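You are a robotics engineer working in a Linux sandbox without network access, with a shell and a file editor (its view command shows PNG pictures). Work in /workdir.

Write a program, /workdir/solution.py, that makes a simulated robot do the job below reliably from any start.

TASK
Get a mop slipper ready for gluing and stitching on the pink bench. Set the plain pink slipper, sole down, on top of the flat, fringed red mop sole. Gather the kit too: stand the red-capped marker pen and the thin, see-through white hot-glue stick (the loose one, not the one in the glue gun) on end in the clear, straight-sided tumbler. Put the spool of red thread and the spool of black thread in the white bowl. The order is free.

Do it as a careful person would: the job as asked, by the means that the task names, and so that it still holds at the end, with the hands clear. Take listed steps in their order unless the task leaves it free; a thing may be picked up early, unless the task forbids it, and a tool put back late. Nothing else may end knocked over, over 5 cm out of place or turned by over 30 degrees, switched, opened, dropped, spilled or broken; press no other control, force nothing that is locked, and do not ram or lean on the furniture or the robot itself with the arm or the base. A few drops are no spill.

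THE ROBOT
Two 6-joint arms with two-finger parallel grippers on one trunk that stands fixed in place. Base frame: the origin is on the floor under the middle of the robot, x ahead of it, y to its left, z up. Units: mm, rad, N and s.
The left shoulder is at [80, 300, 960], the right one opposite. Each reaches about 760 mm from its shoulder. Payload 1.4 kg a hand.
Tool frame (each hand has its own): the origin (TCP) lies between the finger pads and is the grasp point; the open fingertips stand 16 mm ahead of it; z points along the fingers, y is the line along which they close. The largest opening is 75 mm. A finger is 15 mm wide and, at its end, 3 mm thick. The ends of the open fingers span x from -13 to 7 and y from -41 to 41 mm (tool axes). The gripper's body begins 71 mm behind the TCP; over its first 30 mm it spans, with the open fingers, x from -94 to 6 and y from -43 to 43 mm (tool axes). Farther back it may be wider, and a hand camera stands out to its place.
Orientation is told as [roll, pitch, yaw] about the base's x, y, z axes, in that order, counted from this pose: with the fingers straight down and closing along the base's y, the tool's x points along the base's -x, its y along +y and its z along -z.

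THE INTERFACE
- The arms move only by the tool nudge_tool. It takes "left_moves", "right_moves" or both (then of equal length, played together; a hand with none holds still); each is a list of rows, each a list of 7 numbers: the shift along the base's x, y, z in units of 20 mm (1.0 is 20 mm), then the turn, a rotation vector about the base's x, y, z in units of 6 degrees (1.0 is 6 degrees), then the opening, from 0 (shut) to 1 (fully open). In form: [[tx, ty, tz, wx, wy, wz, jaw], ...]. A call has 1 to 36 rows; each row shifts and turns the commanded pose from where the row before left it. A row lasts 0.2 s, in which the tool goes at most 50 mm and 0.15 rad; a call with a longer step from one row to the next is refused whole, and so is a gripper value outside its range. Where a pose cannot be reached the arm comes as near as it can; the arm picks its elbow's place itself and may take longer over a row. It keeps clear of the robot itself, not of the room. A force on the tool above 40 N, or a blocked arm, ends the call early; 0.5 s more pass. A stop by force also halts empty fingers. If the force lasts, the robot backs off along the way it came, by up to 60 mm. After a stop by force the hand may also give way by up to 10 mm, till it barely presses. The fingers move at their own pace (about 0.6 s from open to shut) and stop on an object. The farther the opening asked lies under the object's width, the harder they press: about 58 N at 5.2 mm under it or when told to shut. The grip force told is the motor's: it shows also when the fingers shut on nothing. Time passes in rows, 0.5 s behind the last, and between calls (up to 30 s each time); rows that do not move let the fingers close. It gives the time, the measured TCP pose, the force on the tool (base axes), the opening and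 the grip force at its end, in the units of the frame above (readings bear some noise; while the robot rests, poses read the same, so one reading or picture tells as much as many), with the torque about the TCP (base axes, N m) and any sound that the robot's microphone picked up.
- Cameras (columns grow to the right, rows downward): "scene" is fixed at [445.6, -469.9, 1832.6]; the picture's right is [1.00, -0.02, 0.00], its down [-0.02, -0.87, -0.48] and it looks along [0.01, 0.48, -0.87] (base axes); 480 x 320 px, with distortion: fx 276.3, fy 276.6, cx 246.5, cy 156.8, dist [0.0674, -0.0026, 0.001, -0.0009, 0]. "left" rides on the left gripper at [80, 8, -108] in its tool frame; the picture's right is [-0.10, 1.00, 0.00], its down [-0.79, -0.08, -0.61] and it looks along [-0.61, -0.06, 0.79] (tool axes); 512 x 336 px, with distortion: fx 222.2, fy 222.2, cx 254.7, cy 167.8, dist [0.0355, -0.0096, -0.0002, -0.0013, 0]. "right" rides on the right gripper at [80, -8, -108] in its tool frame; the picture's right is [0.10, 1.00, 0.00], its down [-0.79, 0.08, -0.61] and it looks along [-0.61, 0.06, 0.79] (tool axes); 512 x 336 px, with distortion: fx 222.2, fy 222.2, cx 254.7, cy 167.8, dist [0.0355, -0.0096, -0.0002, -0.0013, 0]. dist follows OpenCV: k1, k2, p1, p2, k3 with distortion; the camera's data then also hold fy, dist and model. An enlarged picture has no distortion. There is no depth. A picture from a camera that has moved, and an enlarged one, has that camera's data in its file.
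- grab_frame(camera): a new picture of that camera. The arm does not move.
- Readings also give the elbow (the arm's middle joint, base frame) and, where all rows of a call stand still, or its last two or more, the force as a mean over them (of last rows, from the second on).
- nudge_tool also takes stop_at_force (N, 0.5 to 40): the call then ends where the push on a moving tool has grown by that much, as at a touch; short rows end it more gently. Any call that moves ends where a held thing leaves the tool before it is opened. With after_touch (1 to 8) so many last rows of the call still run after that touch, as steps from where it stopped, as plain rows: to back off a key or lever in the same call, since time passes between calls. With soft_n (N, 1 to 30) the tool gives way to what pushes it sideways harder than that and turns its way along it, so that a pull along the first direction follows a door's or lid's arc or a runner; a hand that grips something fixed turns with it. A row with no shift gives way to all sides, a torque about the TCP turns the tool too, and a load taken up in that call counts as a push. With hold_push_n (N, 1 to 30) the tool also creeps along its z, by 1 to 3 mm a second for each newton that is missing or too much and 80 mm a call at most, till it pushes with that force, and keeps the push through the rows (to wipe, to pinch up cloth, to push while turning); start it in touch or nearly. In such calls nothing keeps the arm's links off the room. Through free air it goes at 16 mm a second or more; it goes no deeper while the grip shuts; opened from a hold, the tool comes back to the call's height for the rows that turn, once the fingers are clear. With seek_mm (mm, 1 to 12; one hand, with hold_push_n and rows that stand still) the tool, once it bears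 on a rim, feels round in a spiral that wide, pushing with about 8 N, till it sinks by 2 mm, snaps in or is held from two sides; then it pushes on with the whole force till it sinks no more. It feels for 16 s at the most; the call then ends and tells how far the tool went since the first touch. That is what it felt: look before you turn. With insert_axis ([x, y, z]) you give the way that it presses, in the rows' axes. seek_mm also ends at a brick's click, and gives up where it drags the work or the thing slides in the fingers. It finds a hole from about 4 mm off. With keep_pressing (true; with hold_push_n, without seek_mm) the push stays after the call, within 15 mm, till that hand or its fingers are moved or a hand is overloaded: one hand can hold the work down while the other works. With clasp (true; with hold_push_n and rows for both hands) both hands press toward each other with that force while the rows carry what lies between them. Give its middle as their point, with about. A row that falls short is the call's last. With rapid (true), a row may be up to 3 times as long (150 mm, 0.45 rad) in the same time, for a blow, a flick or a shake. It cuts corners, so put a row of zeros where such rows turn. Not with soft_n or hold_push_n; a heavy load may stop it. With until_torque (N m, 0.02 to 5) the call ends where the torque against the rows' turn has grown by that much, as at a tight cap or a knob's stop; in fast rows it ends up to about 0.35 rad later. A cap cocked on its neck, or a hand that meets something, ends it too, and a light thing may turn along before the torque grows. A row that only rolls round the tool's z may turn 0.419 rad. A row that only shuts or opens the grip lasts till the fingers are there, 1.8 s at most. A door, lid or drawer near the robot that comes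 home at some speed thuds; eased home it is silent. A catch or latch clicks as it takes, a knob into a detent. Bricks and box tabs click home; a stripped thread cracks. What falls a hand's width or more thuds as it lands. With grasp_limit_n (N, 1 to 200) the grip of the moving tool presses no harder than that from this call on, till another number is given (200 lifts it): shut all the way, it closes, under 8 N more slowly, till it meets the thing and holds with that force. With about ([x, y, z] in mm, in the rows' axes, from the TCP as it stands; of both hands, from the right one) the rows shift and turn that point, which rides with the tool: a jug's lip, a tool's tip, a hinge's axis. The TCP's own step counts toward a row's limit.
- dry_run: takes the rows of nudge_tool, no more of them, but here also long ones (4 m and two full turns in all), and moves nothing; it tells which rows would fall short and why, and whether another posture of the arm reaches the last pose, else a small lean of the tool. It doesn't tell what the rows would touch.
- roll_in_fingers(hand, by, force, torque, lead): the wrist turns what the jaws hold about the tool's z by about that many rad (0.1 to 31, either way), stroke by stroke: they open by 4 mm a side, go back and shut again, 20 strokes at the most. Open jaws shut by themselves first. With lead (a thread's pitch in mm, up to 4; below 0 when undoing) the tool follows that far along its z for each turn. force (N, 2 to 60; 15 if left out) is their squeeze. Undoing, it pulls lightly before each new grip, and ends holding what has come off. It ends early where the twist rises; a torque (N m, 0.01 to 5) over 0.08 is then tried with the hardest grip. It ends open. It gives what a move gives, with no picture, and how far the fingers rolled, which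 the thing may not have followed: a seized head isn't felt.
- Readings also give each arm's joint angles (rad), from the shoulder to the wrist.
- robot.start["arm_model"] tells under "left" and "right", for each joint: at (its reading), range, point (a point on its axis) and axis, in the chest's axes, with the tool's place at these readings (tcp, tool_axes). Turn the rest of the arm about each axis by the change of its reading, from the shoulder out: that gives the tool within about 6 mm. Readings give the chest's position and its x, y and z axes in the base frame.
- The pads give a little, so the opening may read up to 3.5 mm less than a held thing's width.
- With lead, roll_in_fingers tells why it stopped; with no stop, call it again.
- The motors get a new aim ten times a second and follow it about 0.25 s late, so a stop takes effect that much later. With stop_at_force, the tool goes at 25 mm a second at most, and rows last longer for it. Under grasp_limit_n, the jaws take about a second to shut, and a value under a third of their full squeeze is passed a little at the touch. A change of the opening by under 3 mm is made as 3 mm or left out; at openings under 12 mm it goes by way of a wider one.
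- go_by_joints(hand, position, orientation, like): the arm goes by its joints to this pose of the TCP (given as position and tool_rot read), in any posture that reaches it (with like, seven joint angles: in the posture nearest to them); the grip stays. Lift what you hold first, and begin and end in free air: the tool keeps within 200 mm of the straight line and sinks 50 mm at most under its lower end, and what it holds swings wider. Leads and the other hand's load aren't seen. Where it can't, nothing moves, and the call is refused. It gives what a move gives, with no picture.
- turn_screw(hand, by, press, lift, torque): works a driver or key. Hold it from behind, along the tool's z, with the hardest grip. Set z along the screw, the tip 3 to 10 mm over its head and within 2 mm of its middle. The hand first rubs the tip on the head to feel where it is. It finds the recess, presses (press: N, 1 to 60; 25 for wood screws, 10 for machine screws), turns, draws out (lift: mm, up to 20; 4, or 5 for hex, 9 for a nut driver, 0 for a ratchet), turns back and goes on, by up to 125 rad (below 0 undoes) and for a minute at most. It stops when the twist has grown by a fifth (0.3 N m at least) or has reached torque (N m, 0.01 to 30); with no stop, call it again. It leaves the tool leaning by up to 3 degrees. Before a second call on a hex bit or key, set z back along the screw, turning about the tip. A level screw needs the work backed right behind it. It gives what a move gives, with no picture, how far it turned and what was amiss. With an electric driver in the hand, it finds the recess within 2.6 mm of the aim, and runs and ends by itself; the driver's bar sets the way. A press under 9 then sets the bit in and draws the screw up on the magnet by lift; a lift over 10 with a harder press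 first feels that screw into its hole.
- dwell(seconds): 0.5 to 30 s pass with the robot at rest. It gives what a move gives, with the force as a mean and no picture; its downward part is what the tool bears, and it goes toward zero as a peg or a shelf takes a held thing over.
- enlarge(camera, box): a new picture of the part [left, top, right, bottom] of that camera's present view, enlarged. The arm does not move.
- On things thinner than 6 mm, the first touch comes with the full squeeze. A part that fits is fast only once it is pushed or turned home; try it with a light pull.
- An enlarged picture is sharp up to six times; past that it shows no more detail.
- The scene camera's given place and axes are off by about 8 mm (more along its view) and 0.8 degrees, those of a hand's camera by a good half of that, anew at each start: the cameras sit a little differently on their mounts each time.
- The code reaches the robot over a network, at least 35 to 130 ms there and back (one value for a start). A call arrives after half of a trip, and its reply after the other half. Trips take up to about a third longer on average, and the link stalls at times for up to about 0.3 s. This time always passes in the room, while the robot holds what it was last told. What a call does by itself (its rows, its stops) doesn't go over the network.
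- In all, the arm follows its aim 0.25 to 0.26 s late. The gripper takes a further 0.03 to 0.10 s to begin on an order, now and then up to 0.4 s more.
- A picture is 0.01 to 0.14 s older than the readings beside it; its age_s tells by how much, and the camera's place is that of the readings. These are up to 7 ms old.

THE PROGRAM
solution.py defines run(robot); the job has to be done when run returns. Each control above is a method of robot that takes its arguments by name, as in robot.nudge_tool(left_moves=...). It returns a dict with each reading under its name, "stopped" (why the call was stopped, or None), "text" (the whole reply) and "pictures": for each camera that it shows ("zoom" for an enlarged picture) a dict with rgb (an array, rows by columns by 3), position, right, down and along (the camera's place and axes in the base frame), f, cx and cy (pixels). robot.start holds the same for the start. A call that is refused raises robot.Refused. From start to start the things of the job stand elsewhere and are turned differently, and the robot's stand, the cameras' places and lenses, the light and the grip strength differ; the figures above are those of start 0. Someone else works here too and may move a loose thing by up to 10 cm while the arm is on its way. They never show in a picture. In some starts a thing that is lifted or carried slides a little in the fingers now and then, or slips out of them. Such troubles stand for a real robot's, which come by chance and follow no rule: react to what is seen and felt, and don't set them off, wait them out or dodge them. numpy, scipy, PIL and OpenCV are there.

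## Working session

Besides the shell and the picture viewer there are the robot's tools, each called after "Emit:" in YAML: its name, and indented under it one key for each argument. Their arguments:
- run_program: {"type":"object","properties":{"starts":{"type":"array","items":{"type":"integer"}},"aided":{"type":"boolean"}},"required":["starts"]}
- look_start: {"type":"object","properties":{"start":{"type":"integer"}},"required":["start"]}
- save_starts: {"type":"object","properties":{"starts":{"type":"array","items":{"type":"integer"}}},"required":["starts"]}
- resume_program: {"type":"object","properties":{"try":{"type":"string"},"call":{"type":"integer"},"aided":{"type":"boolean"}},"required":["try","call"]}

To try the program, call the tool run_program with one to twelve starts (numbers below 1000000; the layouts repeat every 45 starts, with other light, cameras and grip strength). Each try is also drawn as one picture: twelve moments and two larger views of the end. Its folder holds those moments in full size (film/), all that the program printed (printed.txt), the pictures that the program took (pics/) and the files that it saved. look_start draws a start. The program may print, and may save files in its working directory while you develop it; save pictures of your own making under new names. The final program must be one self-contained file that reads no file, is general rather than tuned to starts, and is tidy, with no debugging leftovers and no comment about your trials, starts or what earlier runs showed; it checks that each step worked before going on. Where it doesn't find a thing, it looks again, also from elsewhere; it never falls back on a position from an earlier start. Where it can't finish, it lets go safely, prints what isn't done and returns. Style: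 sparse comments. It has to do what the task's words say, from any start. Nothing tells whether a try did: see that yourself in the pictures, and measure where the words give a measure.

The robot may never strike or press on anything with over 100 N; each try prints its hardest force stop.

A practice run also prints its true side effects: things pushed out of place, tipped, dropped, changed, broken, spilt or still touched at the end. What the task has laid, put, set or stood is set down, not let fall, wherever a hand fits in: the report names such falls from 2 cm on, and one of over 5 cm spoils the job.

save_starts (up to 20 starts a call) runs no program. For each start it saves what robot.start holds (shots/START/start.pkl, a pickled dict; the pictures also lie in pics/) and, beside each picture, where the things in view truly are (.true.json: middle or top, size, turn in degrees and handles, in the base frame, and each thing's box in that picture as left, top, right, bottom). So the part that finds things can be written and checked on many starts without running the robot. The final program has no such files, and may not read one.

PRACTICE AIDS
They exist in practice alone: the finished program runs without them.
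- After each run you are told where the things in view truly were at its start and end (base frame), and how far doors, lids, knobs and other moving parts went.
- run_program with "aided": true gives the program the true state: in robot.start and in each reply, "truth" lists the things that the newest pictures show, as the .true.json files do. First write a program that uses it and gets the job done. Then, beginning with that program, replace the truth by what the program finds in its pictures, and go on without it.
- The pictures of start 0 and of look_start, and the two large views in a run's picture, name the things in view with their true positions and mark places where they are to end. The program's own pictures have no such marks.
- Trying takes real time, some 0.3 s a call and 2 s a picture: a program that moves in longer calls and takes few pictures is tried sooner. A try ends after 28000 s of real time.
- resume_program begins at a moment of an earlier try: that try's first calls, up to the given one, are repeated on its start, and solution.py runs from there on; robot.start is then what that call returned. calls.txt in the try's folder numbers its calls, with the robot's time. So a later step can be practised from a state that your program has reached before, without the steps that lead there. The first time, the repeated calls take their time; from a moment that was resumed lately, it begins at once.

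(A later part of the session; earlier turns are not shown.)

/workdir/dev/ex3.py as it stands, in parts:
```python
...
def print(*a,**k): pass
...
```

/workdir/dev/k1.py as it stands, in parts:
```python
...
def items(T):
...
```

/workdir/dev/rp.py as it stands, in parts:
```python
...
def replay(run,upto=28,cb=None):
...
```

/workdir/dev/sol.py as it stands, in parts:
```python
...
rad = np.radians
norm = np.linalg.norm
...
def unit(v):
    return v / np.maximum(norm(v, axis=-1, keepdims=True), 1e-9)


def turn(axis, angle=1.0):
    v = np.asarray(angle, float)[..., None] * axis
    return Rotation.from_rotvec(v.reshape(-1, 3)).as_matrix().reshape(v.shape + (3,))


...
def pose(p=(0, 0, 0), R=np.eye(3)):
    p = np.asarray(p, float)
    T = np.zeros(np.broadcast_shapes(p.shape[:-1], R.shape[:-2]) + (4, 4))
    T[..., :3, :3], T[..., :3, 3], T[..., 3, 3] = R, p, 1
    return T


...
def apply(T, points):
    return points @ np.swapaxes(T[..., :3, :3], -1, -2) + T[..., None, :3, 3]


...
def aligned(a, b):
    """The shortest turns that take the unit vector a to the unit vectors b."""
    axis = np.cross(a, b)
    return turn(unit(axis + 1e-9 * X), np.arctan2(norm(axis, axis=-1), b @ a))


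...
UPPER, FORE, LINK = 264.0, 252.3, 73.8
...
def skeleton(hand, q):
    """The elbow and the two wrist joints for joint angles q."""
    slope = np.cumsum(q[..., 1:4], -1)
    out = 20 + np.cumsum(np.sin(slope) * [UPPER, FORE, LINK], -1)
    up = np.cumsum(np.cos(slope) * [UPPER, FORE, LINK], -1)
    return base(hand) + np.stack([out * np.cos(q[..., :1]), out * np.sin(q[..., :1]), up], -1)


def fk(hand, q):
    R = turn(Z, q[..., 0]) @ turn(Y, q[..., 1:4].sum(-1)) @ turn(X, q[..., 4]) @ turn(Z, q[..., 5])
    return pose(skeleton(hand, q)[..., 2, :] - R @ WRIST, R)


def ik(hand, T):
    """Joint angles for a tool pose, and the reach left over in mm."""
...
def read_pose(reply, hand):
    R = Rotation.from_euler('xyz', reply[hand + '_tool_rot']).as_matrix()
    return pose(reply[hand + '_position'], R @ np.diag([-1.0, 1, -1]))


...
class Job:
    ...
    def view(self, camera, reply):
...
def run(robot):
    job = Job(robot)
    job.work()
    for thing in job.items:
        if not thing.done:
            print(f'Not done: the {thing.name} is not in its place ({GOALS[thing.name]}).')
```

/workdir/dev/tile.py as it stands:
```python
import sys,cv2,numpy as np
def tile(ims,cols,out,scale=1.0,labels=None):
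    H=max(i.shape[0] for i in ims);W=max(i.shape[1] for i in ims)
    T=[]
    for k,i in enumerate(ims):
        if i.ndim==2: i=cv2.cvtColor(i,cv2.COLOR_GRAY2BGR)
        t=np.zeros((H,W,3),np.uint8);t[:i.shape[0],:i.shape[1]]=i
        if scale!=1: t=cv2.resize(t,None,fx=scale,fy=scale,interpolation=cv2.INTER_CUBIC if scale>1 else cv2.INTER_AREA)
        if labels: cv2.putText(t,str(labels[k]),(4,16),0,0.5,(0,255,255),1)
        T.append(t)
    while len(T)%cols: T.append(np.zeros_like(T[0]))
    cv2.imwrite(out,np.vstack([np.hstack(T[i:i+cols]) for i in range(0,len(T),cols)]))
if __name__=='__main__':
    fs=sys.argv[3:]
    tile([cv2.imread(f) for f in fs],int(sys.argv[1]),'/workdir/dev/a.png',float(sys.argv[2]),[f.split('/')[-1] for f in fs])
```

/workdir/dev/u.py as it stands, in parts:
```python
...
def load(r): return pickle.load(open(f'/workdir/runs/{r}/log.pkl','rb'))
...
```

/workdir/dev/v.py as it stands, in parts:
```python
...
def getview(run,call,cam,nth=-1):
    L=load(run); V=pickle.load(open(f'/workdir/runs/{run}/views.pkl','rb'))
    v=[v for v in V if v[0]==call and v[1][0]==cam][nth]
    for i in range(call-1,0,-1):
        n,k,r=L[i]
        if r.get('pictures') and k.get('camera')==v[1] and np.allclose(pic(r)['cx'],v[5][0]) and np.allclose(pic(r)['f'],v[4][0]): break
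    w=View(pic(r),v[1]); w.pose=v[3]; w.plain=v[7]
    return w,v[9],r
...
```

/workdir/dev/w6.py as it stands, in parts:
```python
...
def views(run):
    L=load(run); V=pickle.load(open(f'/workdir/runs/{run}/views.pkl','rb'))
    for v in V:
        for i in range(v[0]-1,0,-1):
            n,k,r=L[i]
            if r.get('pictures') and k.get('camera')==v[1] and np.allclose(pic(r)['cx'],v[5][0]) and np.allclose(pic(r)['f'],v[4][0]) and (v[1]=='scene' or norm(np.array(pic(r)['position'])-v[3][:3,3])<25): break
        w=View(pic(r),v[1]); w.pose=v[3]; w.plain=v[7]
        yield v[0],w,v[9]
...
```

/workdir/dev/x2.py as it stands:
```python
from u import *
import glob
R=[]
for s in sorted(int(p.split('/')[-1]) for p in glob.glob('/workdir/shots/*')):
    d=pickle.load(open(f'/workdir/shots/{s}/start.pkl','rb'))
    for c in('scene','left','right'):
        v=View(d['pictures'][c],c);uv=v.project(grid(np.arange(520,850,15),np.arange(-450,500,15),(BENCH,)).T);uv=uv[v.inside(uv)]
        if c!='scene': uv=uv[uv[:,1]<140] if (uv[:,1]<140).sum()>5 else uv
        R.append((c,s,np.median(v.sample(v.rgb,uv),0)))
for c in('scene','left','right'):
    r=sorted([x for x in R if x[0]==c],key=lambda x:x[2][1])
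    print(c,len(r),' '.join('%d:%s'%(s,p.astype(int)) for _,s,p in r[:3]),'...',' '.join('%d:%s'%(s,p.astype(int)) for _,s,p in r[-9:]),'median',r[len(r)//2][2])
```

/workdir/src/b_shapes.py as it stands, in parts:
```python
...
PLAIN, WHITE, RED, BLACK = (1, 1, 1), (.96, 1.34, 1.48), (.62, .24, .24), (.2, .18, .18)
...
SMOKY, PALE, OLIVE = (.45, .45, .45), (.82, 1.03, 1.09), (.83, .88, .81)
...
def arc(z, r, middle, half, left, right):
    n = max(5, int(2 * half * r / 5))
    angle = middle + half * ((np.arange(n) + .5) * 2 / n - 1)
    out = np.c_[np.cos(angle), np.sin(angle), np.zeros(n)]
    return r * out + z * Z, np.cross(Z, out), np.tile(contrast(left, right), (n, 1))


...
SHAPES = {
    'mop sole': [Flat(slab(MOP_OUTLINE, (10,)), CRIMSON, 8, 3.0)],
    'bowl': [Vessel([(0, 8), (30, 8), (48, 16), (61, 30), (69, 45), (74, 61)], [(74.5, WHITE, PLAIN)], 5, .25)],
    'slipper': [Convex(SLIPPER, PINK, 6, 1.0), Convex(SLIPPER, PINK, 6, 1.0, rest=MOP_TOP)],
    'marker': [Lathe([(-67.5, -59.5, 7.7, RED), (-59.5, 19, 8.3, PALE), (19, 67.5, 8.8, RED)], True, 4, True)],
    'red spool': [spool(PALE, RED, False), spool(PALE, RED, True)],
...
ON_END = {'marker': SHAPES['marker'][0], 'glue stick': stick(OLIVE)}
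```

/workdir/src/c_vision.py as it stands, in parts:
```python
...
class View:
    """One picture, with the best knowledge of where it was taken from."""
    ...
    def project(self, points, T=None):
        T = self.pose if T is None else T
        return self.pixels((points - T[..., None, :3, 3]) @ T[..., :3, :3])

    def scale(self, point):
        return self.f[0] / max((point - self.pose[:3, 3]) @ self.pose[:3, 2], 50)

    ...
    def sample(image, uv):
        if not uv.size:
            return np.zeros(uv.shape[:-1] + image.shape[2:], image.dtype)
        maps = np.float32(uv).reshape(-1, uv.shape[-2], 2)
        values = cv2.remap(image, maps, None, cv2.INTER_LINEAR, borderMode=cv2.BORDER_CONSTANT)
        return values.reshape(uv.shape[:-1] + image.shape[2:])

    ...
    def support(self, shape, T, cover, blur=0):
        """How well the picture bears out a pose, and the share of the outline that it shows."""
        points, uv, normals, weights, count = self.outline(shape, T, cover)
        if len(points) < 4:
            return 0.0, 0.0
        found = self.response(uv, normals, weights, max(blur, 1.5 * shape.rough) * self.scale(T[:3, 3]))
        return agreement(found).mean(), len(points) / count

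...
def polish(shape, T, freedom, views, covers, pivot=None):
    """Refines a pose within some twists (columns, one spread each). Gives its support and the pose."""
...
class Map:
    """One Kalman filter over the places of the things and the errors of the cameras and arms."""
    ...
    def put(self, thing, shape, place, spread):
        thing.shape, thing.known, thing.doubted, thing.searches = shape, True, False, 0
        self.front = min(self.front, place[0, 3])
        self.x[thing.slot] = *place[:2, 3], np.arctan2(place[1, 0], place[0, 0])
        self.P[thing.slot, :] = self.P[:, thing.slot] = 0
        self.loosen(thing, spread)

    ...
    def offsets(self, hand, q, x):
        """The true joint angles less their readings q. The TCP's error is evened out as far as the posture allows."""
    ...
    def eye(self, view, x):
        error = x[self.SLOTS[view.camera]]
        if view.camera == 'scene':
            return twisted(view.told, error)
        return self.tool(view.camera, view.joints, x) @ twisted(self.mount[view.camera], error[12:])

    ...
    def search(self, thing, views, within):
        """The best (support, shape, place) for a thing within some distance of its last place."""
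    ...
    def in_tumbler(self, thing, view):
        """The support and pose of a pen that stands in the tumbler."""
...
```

```bash
cd /workdir/dev; cat > x3.py <<'EOF'
import glob,pickle,numpy as np
P={}
for f in sorted(glob.glob('/workdir/runs/0[12]*/views.pkl')):
    s=int(f.split('start')[1].split('/')[0])
    try:
        for v in pickle.load(open(f,'rb')): P[v[1],s]=v[7]
    except Exception as e: pass
for c in('scene','left','right'):
    r=sorted([(p[1],s,p) for (k,s),p in P.items() if k==c],key=lambda x:x[0])
    print(c,len(r),' '.join('%d:%s'%(s,p.astype(int)) for _,s,p in r[:4]),'...',' '.join('%d:%s'%(s,p.astype(int)) for _,s,p in r[-7:]),'median',r[len(r)//2][2])
EOF
python3 x3.py;  grep -E "choose|SETBACK|in_place|in_tumb|find" ../runs/020_start11/notes.txt | sed -e 's/  */ /g' | cut -c1-120 | tail -42;  grep -E "choose|SETBACK|in_place|in_tumb|find" ../runs/020_start38/notes.txt | sed -e 's/  */ /g' | cut -c1-120 | tail -32
```

```text
scene 41 31:[156 110  95] 15:[187 129 114] 4:[188 130 112] 9:[191 131 115] ... 32:[239 164 145] 23:[236 169 147] 10:[235 172 157] 12:[242 172 158] 5:[246 173 158] 26:[241 175 151] 1:[252 184 156] median [226.38574 147.89844 125.98633]
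left 41 27:[187 127 112] 4:[187 130 109] 33:[197 137 125] 41:[188 139 131] ... 28:[249 178 154] 2:[253 182 164] 14:[253 183 158] 9:[253 185 165] 20:[231 186 178] 5:[253 191 173] 16:[254 199 177] median [228.39062 162.8086  145.71777]
right 41 34:[177 125 111] 17:[189 143 132] 41:[199 143 136] 4:[219 144 122] ... 25:[254 189 162] 16:[254 192 171] 12:[253 194 176] 2:[254 194 175] 18:[254 203 186] 28:[254 253 225] 6:[254 254 240] median [230.57178 163.96484 142.92969]
229 in_place [glue stick,scene] -> False 
230 in_tumbler [marker,scene] -> [0.31,[ 795.9 -202.3 869.8]] 
230 in_place [marker,scene] -> False 
240 in_tumbler [glue stick,right] -> [0.37,[ 771.5 -207.1 858.5]] 
240 in_place [glue stick,right] -> False 
242 in_tumbler [glue stick,right] -> [0.25,[ 807. -187.8 856.6]] 
242 in_place [glue stick,right] -> False 
244 in_place [glue stick,right] -> False 
245 find [glue stick] -> 
245 choose -> [right,glue stick,direct] 
249 SETBACK in look the glue stick has gone
251 in_tumbler [glue stick,scene] -> [0.45,[ 753.7 -187.7 858. ]] 
251 in_place [glue stick,scene] -> True 
251 choose -> 
252 in_place [slipper,scene] -> True 
253 in_place [red spool,scene] -> True 
254 in_place [black spool,scene] -> True 
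255 in_tumbler [glue stick,scene] -> [0.37,[ 756.3 -178.9 857.8]] 
255 in_place [glue stick,scene] -> False 
265 in_tumbler [glue stick,right] -> [0.59,[ 785.8 -208.9 857.4]] 
265 in_place [glue stick,right] -> True 
266 find [glue stick] -> 
266 choose -> 
267 in_place [slipper,scene] -> True 
268 in_place [red spool,scene] -> True 
269 in_place [black spool,scene] -> True 
270 in_tumbler [glue stick,scene] -> [0.38,[ 754.1 -186.6 858.1]] 
270 in_place [glue stick,scene] -> False 
270 choose -> 
280 in_tumbler [glue stick,right] -> [0.62,[ 785.9 -209.2 857.9]] 
280 in_place [glue stick,right] -> True 
281 find [glue stick] -> 
281 choose -> 
282 in_place [slipper,scene] -> True 
283 in_place [red spool,scene] -> True 
284 in_place [black spool,scene] -> True 
285 in_tumbler [glue stick,scene] -> [0.36,[ 756.5 -178.6 857.9]] 
285 in_place [glue stick,scene] -> False 
285 choose -> 
286 in_place [slipper,scene] -> True 
287 in_place [red spool,scene] -> True 
288 in_place [black spool,scene] -> True 
198 in_place [marker,right] -> True 
199 find [marker] -> 
199 choose -> 
200 in_place [slipper,scene] -> True 
201 in_place [red spool,scene] -> True 
202 in_place [black spool,scene] -> True 
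203 in_tumbler [glue stick,scene] -> [0.80,[ 574.8 -173.8 856.6]] 
203 in_place [glue stick,scene] -> True 
204 in_tumbler [marker,scene] -> [0.37,[ 573.5 -191.2 873.4]] 
204 in_place [marker,scene] -> False 
204 choose -> 
214 in_tumbler [marker,right] -> [0.25,[ 578.4 -188.4 872.8]] 
214 in_place [marker,right] -> False 
216 in_tumbler [marker,right] -> [0.31,[ 561.8 -190.5 876.8]] 
216 in_place [marker,right] -> False 
218 in_tumbler [marker,right] -> [0.64,[ 569.7 -188.4 873.9]] 
218 in_place [marker,right] -> True 
219 find [marker] -> 
219 choose -> 
220 in_place [slipper,scene] -> True 
221 in_place [red spool,scene] -> True 
222 in_place [black spool,scene] -> True 
223 in_tumbler [glue stick,scene] -> [0.83,[ 575.8 -175.4 856.5]] 
223 in_place [glue stick,scene] -> True 
224 in_tumbler [marker,scene] -> [0.37,[ 573.5 -191.3 873.4]] 
224 in_place [marker,scene] -> False 
224 choose -> 
225 in_place [slipper,scene] -> True 
226 in_place [red spool,scene] -> True 
227 in_place [black spool,scene] -> True 
228 in_tumbler [glue stick,scene] -> [0.74,[ 578.9 -179. 854.4]] 
228 in_place [glue stick,scene] -> True 
```

```bash
cd /workdir/dev; cat > x4.py <<'EOF'
from u import *
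from v import getview
ims=[]
for run,call,cam in(('020_start11',230,'s'),('020_start11',265,'r'),('020_start38',204,'s'),('020_start38',214,'r')):
    w,things,r=getview(run,call,cam,0);c=np.r_[things['tumbler'][1][:2],870];uv=w.project(c[None])[0];k=w.scale(c);h=110*k
    M=np.float32([[250/h,0,250-uv[0]*250/h],[0,250/h,250-uv[1]*250/h]])
    ims.append(cv2.warpAffine(np.uint8(w.rgb[...,::-1]),M,(500,500),flags=cv2.INTER_CUBIC))
cv2.imwrite('a.png',np.vstack([np.hstack(ims[:2]),np.hstack(ims[2:])]))
EOF
python3 x4.py; grep -h -E "in_tumbler .*scene" ../runs/0{17,19,20}_*/notes.txt | awk '{print $3,$(NF-3),$(NF-2),$(NF-1)}' | sed -e 's/.*\(\[glue\|\[marker\).*-> *\[/\1 /' | head -0; for n in glue marker; do grep -h -E "in_tumbler \[$n.*scene" ../runs/0{17,19,20}_*/notes.txt | sed -e 's/.*-> \[\([-0-9.]*\),.*/\1/' | sort -n | tr '\n' ' '; echo; done
```

```text
0.33 0.33 0.36 0.37 0.38 0.39 0.39 0.40 0.43 0.44 0.44 0.45 0.45 0.46 0.47 0.47 0.47 0.48 0.50 0.50 0.52 0.53 0.53 0.54 0.54 0.56 0.57 0.59 0.59 0.59 0.59 0.60 0.63 0.63 0.64 0.64 0.64 0.65 0.65 0.65 0.68 0.69 0.71 0.71 0.71 0.72 0.74 0.74 0.75 0.75 0.77 0.77 0.77 0.79 0.80 0.80 0.81 0.81 0.81 0.82 0.83 0.83 0.83 0.84 0.84 0.85 0.85 0.85 0.85 0.85 0.86 0.87 0.87 0.87 0.87 0.88 0.88 0.88 
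0.30 0.30 0.31 0.36 0.37 0.37 0.42 0.43 0.43 0.43 0.43 0.44 0.45 0.46 0.48 0.48 0.49 0.49 0.50 0.50 0.50 0.51 0.51 0.52 0.52 0.53 0.53 0.53 0.53 0.53 0.54 0.55 0.55 0.55 0.55 0.55 0.55 0.56 0.56 0.56 0.56 0.56 0.56 0.56 0.57 0.57 0.58 0.58 0.58 0.58 0.59 0.59 0.59 0.59 0.59 0.59 0.59 0.59 0.60 0.60 0.60 0.60 0.60 0.60 0.61 0.62 0.62 0.63 0.63 0.63 0.63 0.65 
```

View /workdir/dev/a.png

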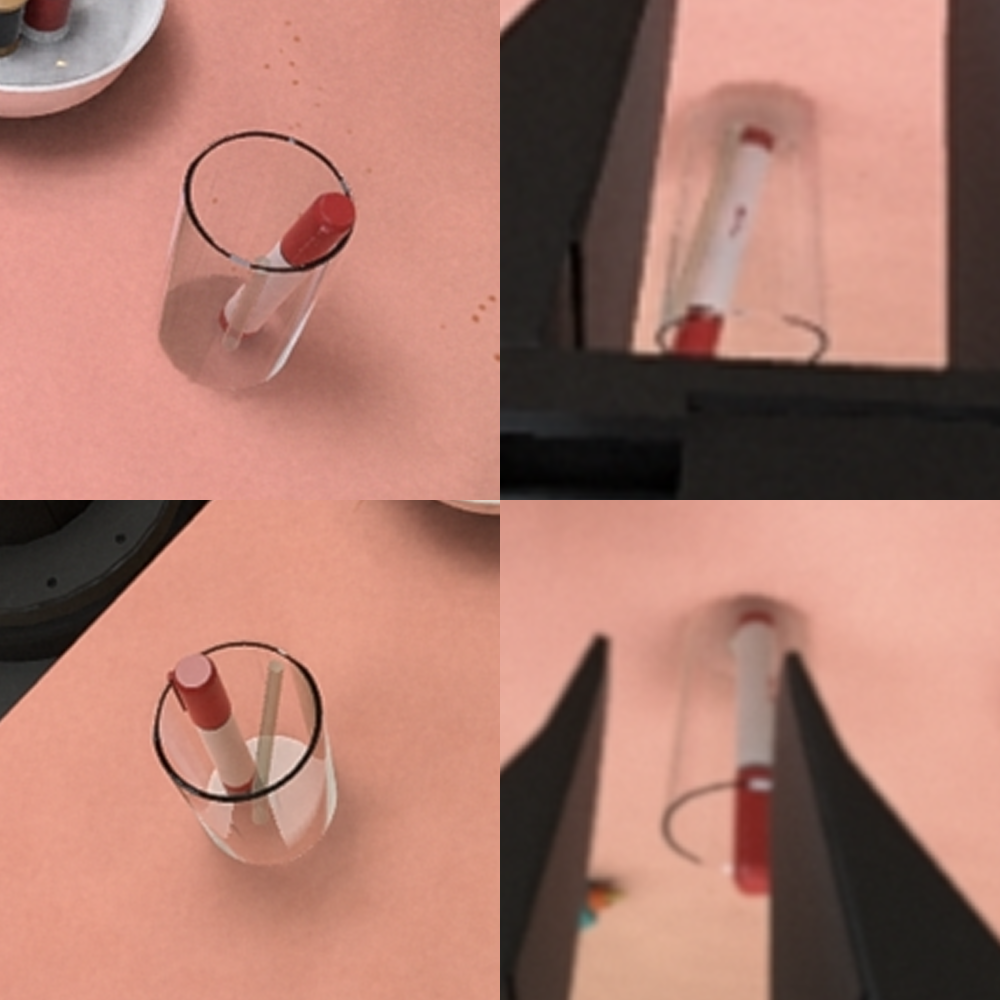

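Emit:
save_starts:
  starts: [1000,1001,1002,1003,1004,1005,1006,1007,1008,1009,1010,1011,1012,1013,1014,1015,1016,1017,1018,1019]

```text
shots/1000: start.pkl, pics/000_scene.true.json, pics/000_right.true.json, pics/000_left.true.json
shots/1001: start.pkl, pics/000_scene.true.json, pics/000_right.true.json, pics/000_left.true.json
shots/1002: start.pkl, pics/000_scene.true.json, pics/000_right.true.json, pics/000_left.true.json
shots/1003: start.pkl, pics/000_scene.true.json, pics/000_right.true.json, pics/000_left.true.json
shots/1004: start.pkl, pics/000_scene.true.json, pics/000_right.true.json, pics/000_left.true.json
shots/1005: start.pkl, pics/000_scene.true.json, pics/000_right.true.json, pics/000_left.true.json
shots/1006: start.pkl, pics/000_scene.true.json, pics/000_right.true.json, pics/000_left.true.json
shots/1007: start.pkl, pics/000_scene.true.json, pics/000_right.true.json, pics/000_left.true.json
shots/1008: start.pkl, pics/000_scene.true.json, pics/000_right.true.json, pics/000_left.true.json
shots/1009: start.pkl, pics/000_scene.true.json, pics/000_right.true.json, pics/000_left.true.json
shots/1010: start.pkl, pics/000_scene.true.json, pics/000_right.true.json, pics/000_left.true.json
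shots/1011: start.pkl, pics/000_scene.true.json, pics/000_right.true.json, pics/000_left.true.json
shots/1012: start.pkl, pics/000_scene.true.json, pics/000_right.true.json, pics/000_left.true.json
shots/1013: start.pkl, pics/000_scene.true.json, pics/000_right.true.json, pics/000_left.true.json
shots/1014: start.pkl, pics/000_scene.true.json, pics/000_right.true.json, pics/000_left.true.json
shots/1015: start.pkl, pics/000_scene.true.json, pics/000_right.true.json, pics/000_left.true.json
shots/1016: start.pkl, pics/000_scene.true.json, pics/000_right.true.json, pics/000_left.true.json
shots/1017: start.pkl, pics/000_scene.true.json, pics/000_right.true.json, pics/000_left.true.json
shots/1018: start.pkl, pics/000_scene.true.json, pics/000_right.true.json, pics/000_left.true.json
shots/1019: start.pkl, pics/000_scene.true.json, pics/000_right.true.json, pics/000_left.true.json
```

```bash
cd /workdir/dev; python3 x2.py | head -1; cat > replay.py <<'EOF'
"""exact replay of a logged run through dev/sol.py: python3 replay.py RUN"""
import sys,resource,pickle,time,cProfile,pstats,numpy as np
import sol
class End(Exception): pass
class Fake:
    class Refused(Exception): pass
    def __init__(s,L): s.L=L;s.i=0;s.start=L[0][2]
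    def __getattr__(s,n):
        def f(**k):
            s.i+=1
            if s.i>=len(s.L) or s.L[s.i][0]!=n: raise End('%d %s'%(s.i,n))
            return s.L[s.i][2]
        return f
if __name__=='__main__':
    L=pickle.load(open(f'/workdir/runs/{sys.argv[1]}/log.pkl','rb'))
    m0=resource.getrusage(0).ru_maxrss/1e3;p=cProfile.Profile();p.enable()
    try: sol.run(Fake(L))
    except End as e: print('end',e,len(L))
    p.disable();print('rss',m0,resource.getrusage(0).ru_maxrss/1e3)
    pstats.Stats(p).sort_stats('cumtime').print_stats('sol.py',22)
EOF
python3 replay.py 020_start8 | cut -c1-140 | grep -v '^$' | sed -e 's/\/workdir\/dev\///'
```

```text
scene 70 31:[155 110  94] 1005:[188 122 108] 45:[182 125 111] ... 10:[232 169 155] 5:[240 169 154] 1012:[242 172 149] 1017:[243 173 154] 26:[241 176 152] 1006:[233 177 162] 1000:[253 177 149] 1008:[253 182 161] 1:[252 184 155] median [216.67 149.34 126.47]
rss 118.896 391.4
         28195065 function calls (28195055 primitive calls) in 93.911 seconds
   Ordered by: cumulative time
   List reduced from 458 to 152 due to restriction <'sol.py'>
   List reduced from 152 to 22 due to restriction <22>
   ncalls  tottime  percall  cumtime  percall filename:lineno(function)
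        1    0.000    0.000   93.912   93.912 sol.py:1547(run)
        1    0.000    0.000   93.910   93.910 sol.py:1533(work)
       28    0.030    0.001   64.090    2.289 sol.py:732(search)
        1    0.001    0.001   61.704   61.704 sol.py:1306(survey)
      135    5.674    0.042   61.454    0.455 sol.py:458(guesses)
        8    0.000    0.000   59.133    7.392 sol.py:1265(locate)
        7    0.000    0.000   29.762    4.252 sol.py:1502(step)
        6    0.000    0.000   22.632    3.772 sol.py:1462(deliver)
        6    0.000    0.000   19.250    3.208 sol.py:1409(take)
    31134    0.759    0.000   18.556    0.001 sol.py:402(edges)
      198    0.003    0.000   17.541    0.089 sol.py:1112(setting)
       11    0.001    0.000   17.457    1.587 sol.py:1389(approach)
       18    0.003    0.000   16.986    0.944 sol.py:1117(taking)
    29227    0.352    0.000   15.307    0.001 sol.py:417(response)
    22119    3.623    0.000   14.760    0.001 sol.py:217(edges)
   102688   14.016    0.000   14.310    0.000 sol.py:367(pixels)
    87681    0.636    0.000   14.026    0.000 sol.py:424(<genexpr>)
    31116    0.770    0.000   13.479    0.000 sol.py:413(shows)
      447    0.006    0.000   12.802    0.029 sol.py:964(strain)
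      643    0.078    0.000   12.742    0.020 sol.py:608(joints)
       12    0.000    0.000   12.656    1.055 sol.py:1410(<lambda>)
      225    0.170    0.001   12.266    0.055 sol.py:975(ranked)
```

```bash
cd /workdir/dev; cat > x5.py <<'EOF'
from u import *
from v import getview
import glob,re
from multiprocessing import Pool
def one(f):
    cv2.setNumThreads(1)
    run=f.split('/')[-2];N=open(f).read();o=[]
    m=re.search(r'(\d+) in_place \[glue stick,scene\] -> True',N);m2=re.search(r'(\d+) take \[\w+,marker',N)
    if not m or not m2 or int(m2[1])<int(m[1]): return None
    L=load(run);W=Map(L[0][2])
    w,things,r=getview(run,int(m[1]),'s',0);W.put(W.things['tumbler'],SHAPES['tumbler'][0],P(things['tumbler'][1]),1)
    a=W.in_tumbler(W.things['marker'],w)[0]
    V=pickle.load(open(f'/workdir/runs/{run}/views.pkl','rb'));c=V[0][0];best=None
    for k in range(8):
        try: w,things,r=getview(run,c,'s',k)
        except Exception: continue
        if 'tumbler' not in things: continue
        d=norm(w.project(np.r_[things['tumbler'][1][:2],850][None])[0]-w.size/2)
        if best is None or d<best[0]: best=(d,w,things)
    W.put(W.things['tumbler'],SHAPES['tumbler'][0],P(best[2]['tumbler'][1]),1)
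    return a,W.in_tumbler(W.things['glue stick'],best[1])[0]
R=np.array([r for r in Pool(2).map(one,sorted(glob.glob('/workdir/runs/0[12][790]_*/notes.txt'))) if r])
print(np.sort(R[:,0]));print(np.sort(R[:,1]))
EOF
timeout 550 python3 x5.py
```

```text
[0.03 0.03 0.03 0.04 0.05 0.05 0.05 0.05 0.05 0.05 0.06 0.06 0.07 0.07 0.07 0.07 0.08 0.08 0.09 0.12 0.12 0.13 0.13 0.16 0.17 0.18 0.18 0.19 0.23 0.25 0.28 0.32 0.37]
[0.31 0.37 0.39 0.39 0.42 0.44 0.45 0.45 0.45 0.46 0.48 0.48 0.48 0.48 0.49 0.52 0.52 0.53 0.53 0.54 0.54 0.54 0.55 0.56 0.57 0.57 0.59 0.59 0.59 0.59 0.59 0.61 0.7 ]
```

```bash
cd /workdir/dev; grep -E "search \[glue|choose|find|look_around" ../runs/020_start11/notes.txt | sed -e 's/  */ /g' | cut -c1-100 | tail -32 | head -24; cat > x6.py <<'EOF'
from u import *
from v import getview
import glob,re
from multiprocessing import Pool
def one(f):
    cv2.setNumThreads(1)
    run=f.split('/')[-2];N=open(f).read();o=[]
    m=re.search(r'(\d+) in_place \[glue stick,scene\]',N);m2=re.search(r'(\d+) take \[\w+,marker',N);m3=re.findall(r'(\d+) in_place \[marker,scene\]',N)
    if not m or not m2 or int(m2[1])<int(m[1]) or not m3: return []
    def add(kind,w,things): w.rgb=np.uint8(w.rgb);o.append((run,kind,w,things['tumbler'][1]))
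    add('stick',*getview(run,int(m[1]),'s',0)[:2]);add('both',*getview(run,int(m3[-1]),'s',0)[:2])
    V=pickle.load(open(f'/workdir/runs/{run}/views.pkl','rb'));c=V[0][0];best=None
    for k in range(8):
        try: w,things,r=getview(run,c,'s',k)
        except Exception: continue
        if 'tumbler' not in things: continue
        d=norm(w.project(np.r_[things['tumbler'][1][:2],850][None])[0]-w.size/2)
        if best is None or d<best[0]: best=(d,w,things)
    add('empty',*best[1:]);return o
if __name__=='__main__':
    R=sum(Pool(2).map(one,sorted(glob.glob('/workdir/runs/0[12][790]_*/notes.txt'))),[])
    pickle.dump(R,open('tumb.pkl','wb'));ims=[]
    for run,kind,w,t in [r for r in R if r[1]!='empty'][:48]:
        c=np.r_[t[:2],865];uv=w.project(c[None])[0];h=85*w.scale(c)
        ims.append(cv2.warpAffine(np.uint8(w.rgb[...,::-1]),np.float32([[85/h,0,64-uv[0]*85/h],[0,85/h,85-uv[1]*85/h]]),(128,170),flags=cv2.INTER_CUBIC))
    cv2.imwrite('a.png',np.vstack([np.hstack(ims[i:i+8]) for i in range(0,48,8)]))
EOF
timeout 550 python3 x6.py
```

```text
159 find [glue stick] -> 
159 choose -> [right,glue stick,direct] 
163 search [glue stick,140] -> [0.48,lying,[ 576.7 -127.3 800. ]] 
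165 choose -> [right,marker,direct] 
202 look_around [] -> 
207 find [marker] -> 
207 choose -> 
212 choose -> 
220 look_around [] -> 
225 find [marker] -> 
225 choose -> 
238 search [glue stick,280] -> [0.47,lying,[ 496.7 -470.1 800. ]] 
238 look_around [] -> 
240 search [glue stick,280] -> [0.54,lying,[ 445.7 -486.4 800. ]] 
242 search [glue stick,280] -> [0.49,lying,[ 478.3 -344.1 800. ]] 
244 search [glue stick,280] -> [0.84,lying,[ 483.1 -225.5 800. ]] 
245 find [glue stick] -> 
245 choose -> [right,glue stick,direct] 
249 search [glue stick,140] -> [0.40,lying,[ 575.9 -150.3 800. ]] 
251 choose -> 
263 search [glue stick,280] -> [0.43,lying,[ 497.4 -207.7 800. ]] 
263 look_around [] -> 
265 search [glue stick,280] -> [0.54,lying,[ 444.9 -485.2 800. ]] 
266 find [glue stick] -> 
```

View /workdir/dev/a.png

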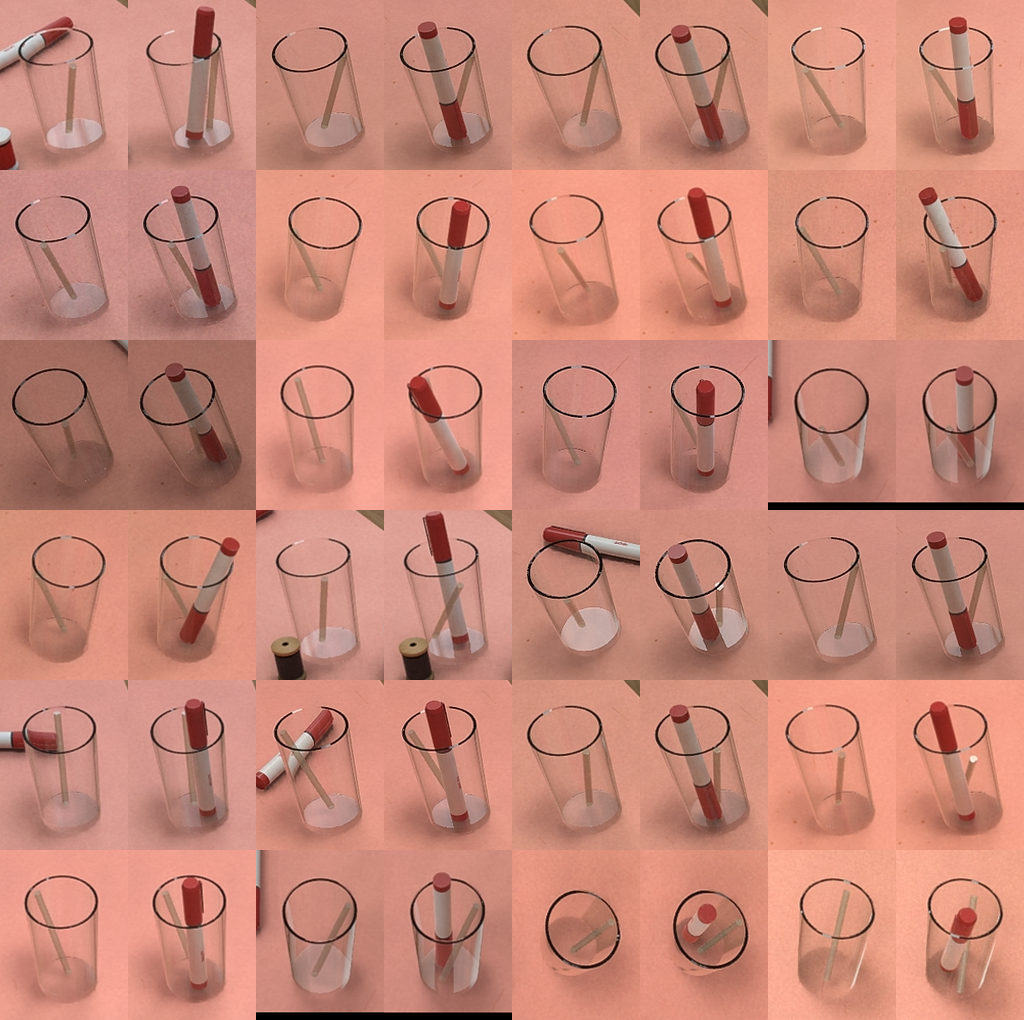

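```bash
cd /workdir/dev; cat > x7.py <<'EOF'
from u import *
from multiprocessing import Pool
R=pickle.load(open('tumb.pkl','rb'))
def in_tumbler(name,view,centre,wall):
        shape=ON_END[name]
        cover = np.maximum(view.robot, 60 * (name == 'marker'))
        rim = view.project(arc(110, 34.5, 0, np.pi, PLAIN, SMOKY)[0] + centre)
        cv2.polylines(cover, [np.int32(rim.round())], True, 255, int(5 * view.scale(centre)) + 1)
        if wall:
            hull=cv2.convexHull(np.int32(view.project(SHAPES['tumbler'][0].cloud+centre).round()))
            cv2.polylines(cover,[hull],True,255,int(wall*view.scale(centre))+1)
        spots = np.vstack([r * turn(Z, np.arange(n) * 2 * np.pi / n) @ X for r, n in ((0, 1), (.5, 7), (1, 20))])
        poses = []
        for foot, top in product(spots * (30 - shape.radius) + 9 * Z, spots * (33 - shape.radius) + 100 * Z):
            up = unit(top - foot)
            for way in (1, -1)[:1 + (len(shape.sections) > 1)]:
                poses.append(pose(centre + foot + shape.half * up, aligned(X, way * up)) @ pose(-shape.radius * Z))
        def extent(T):
            return np.sqrt(norm(np.diff(view.project(apply(T, np.array([X, -X]))), axis=0)))
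        poses.sort(key=lambda T: -np.prod(view.support(shape, T, cover, 2)) * extent(T))
        fits = [polish(shape, T, np.diag([3, 3, 1, .04, .04, .04]), [view], [cover]) for T in poses[:8]]
        return max(fits, key=lambda fit: fit[0] * extent(fit[1]))[0]
def ridge(view,centre):
        spots = np.vstack([r * turn(Z, np.arange(n) * 2 * np.pi / n) @ X for r, n in ((0, 1), (.35,8),(.7, 16), (1, 32))])
        foot=(spots*26.5+9*Z+centre)[:,None,None];top=(spots*29.5+100*Z+centre)[None,:,None]
        P_=(foot+np.linspace(.1,.95,16)[:,None]*(top-foot)).reshape(-1,16,3)
        uv=view.project(P_);d=uv[:,-1]-uv[:,0];L=norm(d,axis=1)/view.scale(centre);n=unit(d)[:,None,::-1]*[1,-1]*view.scale(centre)
        lg=np.log(cv2.GaussianBlur(view.rgb,(0,0),view.scale(centre)*.8)+5)
        out=[]
        for w in([-1,2,-1],[-1,1,0],[-2,2,-1]):
            f=np.float32(lg@w);s=[view.sample(f,uv+k*n) for k in(-6,-1.5,1.5,6)]
            r=np.minimum(s[1],s[2])-np.maximum(s[0],s[3]);out.append((np.median(r,1)*np.minimum(L/40,1)).max())
        return out
def one(r):
    cv2.setNumThreads(1);run,kind,w,t=r;w.rgb=np.float32(w.rgb);c=np.r_[t[:2],800]
    return [in_tumbler('glue stick',w,c,k) for k in(0,9)]+list(np.array(ridge(w,c))*10)
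O=np.array(Pool(2).map(one,R));K=np.array([r[1] for r in R])
for j in range(O.shape[1]):
    for k in('empty','stick','both'): print(j,k,np.percentile(O[K==k,j],[0,5,10,25,50,75,90,95,100]))
EOF
timeout 550 python3 x7.py
```

```text
0 empty [0.31 0.38 0.4  0.45 0.52 0.57 0.59 0.6  0.7 ]
0 stick [0.39 0.55 0.6  0.74 0.81 0.85 0.87 0.88 0.88]
0 both [0.37 0.42 0.43 0.46 0.57 0.7  0.74 0.78 0.84]
1 empty [0.14 0.15 0.16 0.18 0.23 0.28 0.37 0.37 0.41]
1 stick [0.19 0.45 0.61 0.71 0.79 0.86 0.87 0.87 0.87]
1 both [0.35 0.38 0.4  0.5  0.59 0.71 0.74 0.78 0.82]
2 empty [0.06 0.06 0.07 0.09 0.13 0.18 0.28 0.35 0.51]
2 stick [0.23 0.26 0.34 0.53 0.76 0.97 1.15 1.45 1.48]
2 both [0.17 0.2  0.25 0.42 0.66 0.8  0.97 1.32 1.91]
3 empty [0.02 0.04 0.05 0.06 0.1  0.13 0.17 0.56 0.69]
3 stick [0.04 0.05 0.05 0.08 0.31 0.6  0.71 1.17 1.22]
3 both [0.15 0.18 0.22 0.31 0.42 0.67 0.91 1.17 1.6 ]
4 empty [0.24 0.28 0.36 0.44 0.51 0.56 0.64 0.74 1.12]
4 stick [0.26 1.09 1.47 2.27 2.85 3.15 3.47 3.51 3.55]
4 both [0.42 0.55 0.66 1.04 1.65 2.81 3.3  3.53 3.63]
```

```bash
cd /workdir/dev; cat > x8.py <<'EOF'
from u import *
from v import getview
def frame4(h,q): return pose(skeleton(h,q)[2],turn(Z,q[0])@turn(Y,q[1:4].sum()))
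ims=[]
for run,call,h in(('020_start1',167,'right'),('020_start10',124,'right'),('020_start1',0,'right'),('020_start6',43,'left')):
    L=load(run)
    if call: w,things,r=getview(run,call,'s',0)
    else: r=L[0][2];w=View(r['pictures']['scene'],'scene')
    rr=next(x[2] for x in L[call::-1] if 'left_position' in x[2])
    import re
    N=open(f'/workdir/runs/{run}/notes.txt').read();e=[float(x) for x in re.search(r'    %s \[(.*?)\]'%h,N)[1].split()]
    m=Map(L[0][2]);m.x[m.SLOTS[h]][:9]=rad(e);q=ik(h,read_pose(rr,h))[0];q=q+m.offsets(h,q,m.x)
    k=2 if call else 4
    im=cv2.resize(np.uint8(w.rgb[...,::-1]),None,fx=k,fy=k,interpolation=cv2.INTER_CUBIC)
    F=frame4(h,q);px=lambda p:np.int32((w.project(p)+.5)*k-.5)
    sk=skeleton(h,q);cv2.polylines(im,[px(np.vstack([sk,apply(fk(h,q),np.array([[-43.3,0,-100],[0,0,0]]))]))],False,(0,255,255),1)
    for x in eval(sys.argv[1]):
        a=np.linspace(0,6.3,30);cv2.polylines(im,[px(apply(F,np.c_[x+0*a,float(sys.argv[2])*np.cos(a),float(sys.argv[2])*np.sin(a)]))],False,(0,255,0) if x>0 else (255,255,0),1)
    for y in (-35,35):
        cv2.polylines(im,[px(apply(F,np.c_[35*np.cos(a),y+0*a,35*np.sin(a)-LINK]))],False,(255,0,255),1)
    c=px(sk[2][None])[0];ims.append(cv2.warpAffine(im,np.float32([[1,0,250-c[0]],[0,1,220-c[1]]]),(500,480)))
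cv2.imwrite('a.png',np.vstack([np.hstack(ims[:2]),np.hstack(ims[2:])]))
EOF
python3 x8.py "(-80,-20,30)" 32
```

```text
(no output)
```

View /workdir/dev/a.png

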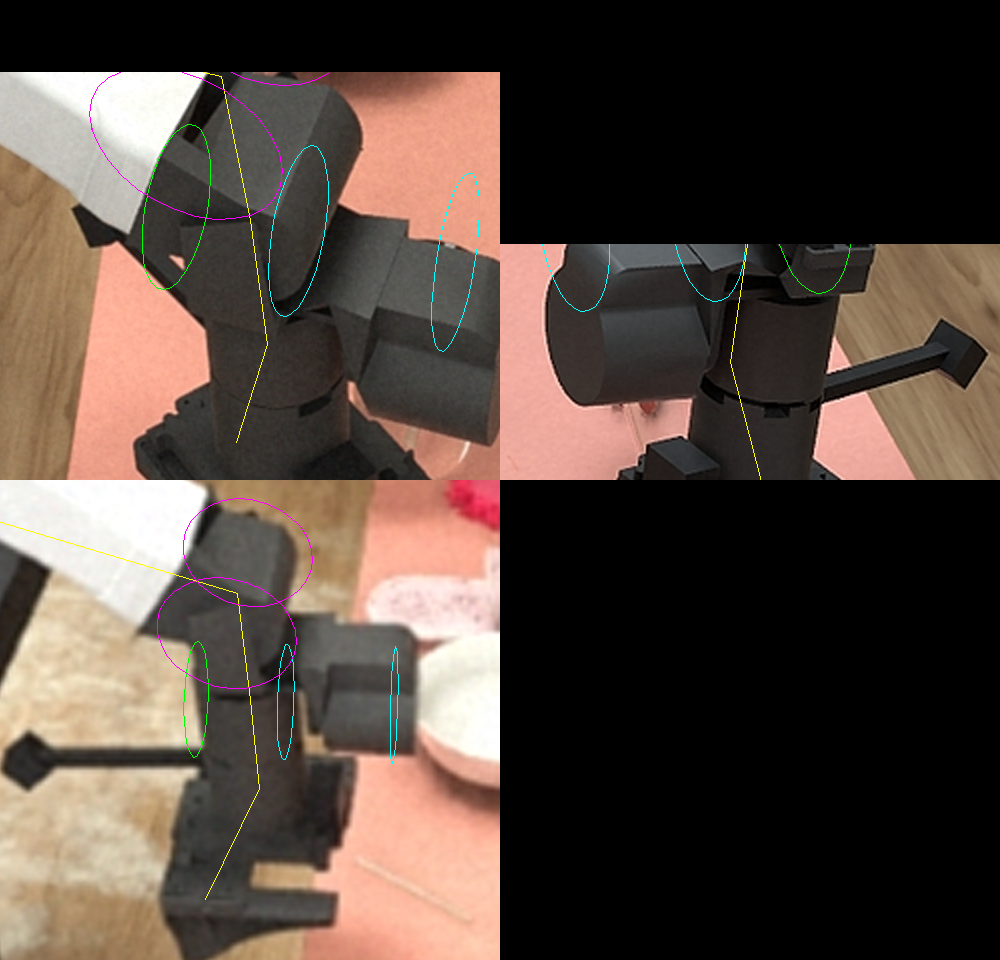

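```bash
cd /workdir/dev; cat > x9.py <<'EOF'
from u import *
from v import getview
import collections
def declip(rgb):
    rgb=rgb.copy()
    for c,k in((1,1.15),(0,1.41)):
        rgb[...,c]=np.where(rgb[...,c]>244,np.maximum(rgb[...,c],k*rgb[...,c+1]),rgb[...,c])
    return rgb
for run in('020_start6','017_start28'):
    V=pickle.load(open(f'/workdir/runs/{run}/views.pkl','rb'));S=collections.defaultdict(list)
    for call in sorted({v[0] for v in V if v[1]=='right'})[1:]:
        w,things,r=getview(run,call,'r');raw=w.rgb.copy();pl=np.float32(w.plain)
        gap=r.get('right_finger_gap',64)
        for n,(k,x) in things.items():
            if n in('mop sole','slipper') or norm(w.pose[:2,3]-x[:2])>260: continue
            o=[]
            for mode in range(3):
                w.rgb=declip(raw) if mode==1 else raw;w.plain=declip(pl) if mode else pl;w.slopes={}
                s,sh=w.support(SHAPES[n][k],P(x),w.robot)
                if sh<.5: break
                o.append(polish(SHAPES[n][k],P(x),np.eye(6)[:,[0,1]]*2,[w],[w.robot])[0])
            if len(o)==3: S[n].append(o)
    for n in S: print(run,n,*[np.array(S[n])[:,j] for j in range(3)],sep='\n   ')
EOF
python3 x9.py
```

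```text
020_start6
   red spool
   [0.7  0.22 0.67 0.22 0.54 0.58 0.57 0.54 0.29 0.77 0.22 0.75 0.25]
   [0.52 0.72 0.7  0.72 0.51 0.41 0.47 0.49 0.21 0.43 0.7  0.46 0.64]
   [0.77 0.31 0.74 0.3  0.55 0.64 0.61 0.55 0.3  0.82 0.25 0.81 0.33]
020_start6
   marker
   [0.56 0.55 0.7  0.72]
   [ 0.37  0.41  0.02 -0.01]
   [0.58 0.59 0.77 0.73]
020_start6
   black spool
   [0.67 0.48]
   [0.69 0.5 ]
   [0.68 0.5 ]
020_start6
   glue stick
   [0.13 0.24 0.8  0.87]
   [ 0.05  0.13 -0.11  0.25]
   [0.14 0.23 0.8  0.87]
020_start6
   bowl
   [0.12 0.04 0.1  0.11]
   [-0.02  0.05 -0.03 -0.03]
   [0.13 0.04 0.1  0.12]
020_start6
   tumbler
   [0.33]
   [0.33]
   [0.33]
017_start28
   red spool
   [0.48 0.48]
   [0.61 0.72]
   [0.57 0.45]
017_start28
   black spool
   [0.8  0.69 0.72 0.74]
   [0.82 0.76 0.73 0.79]
   [0.81 0.71 0.73 0.75]
017_start28
   bowl
   [0.22 0.22 0.21]
   [-0.1  -0.04 -0.01]
   [0.28 0.23 0.23]
017_start28
   marker
   [ 0.33 -0.01  0.67  0.6 ]
   [ 0.09 -0.01  0.26  0.17]
   [ 0.34 -0.01  0.75  0.64]
017_start28
   tumbler
   [0.54]
   [0.52]
   [0.54]
017_start28
   glue stick
   [0.24 0.43]
   [0.13 0.03]
   [0.23 0.47]
```

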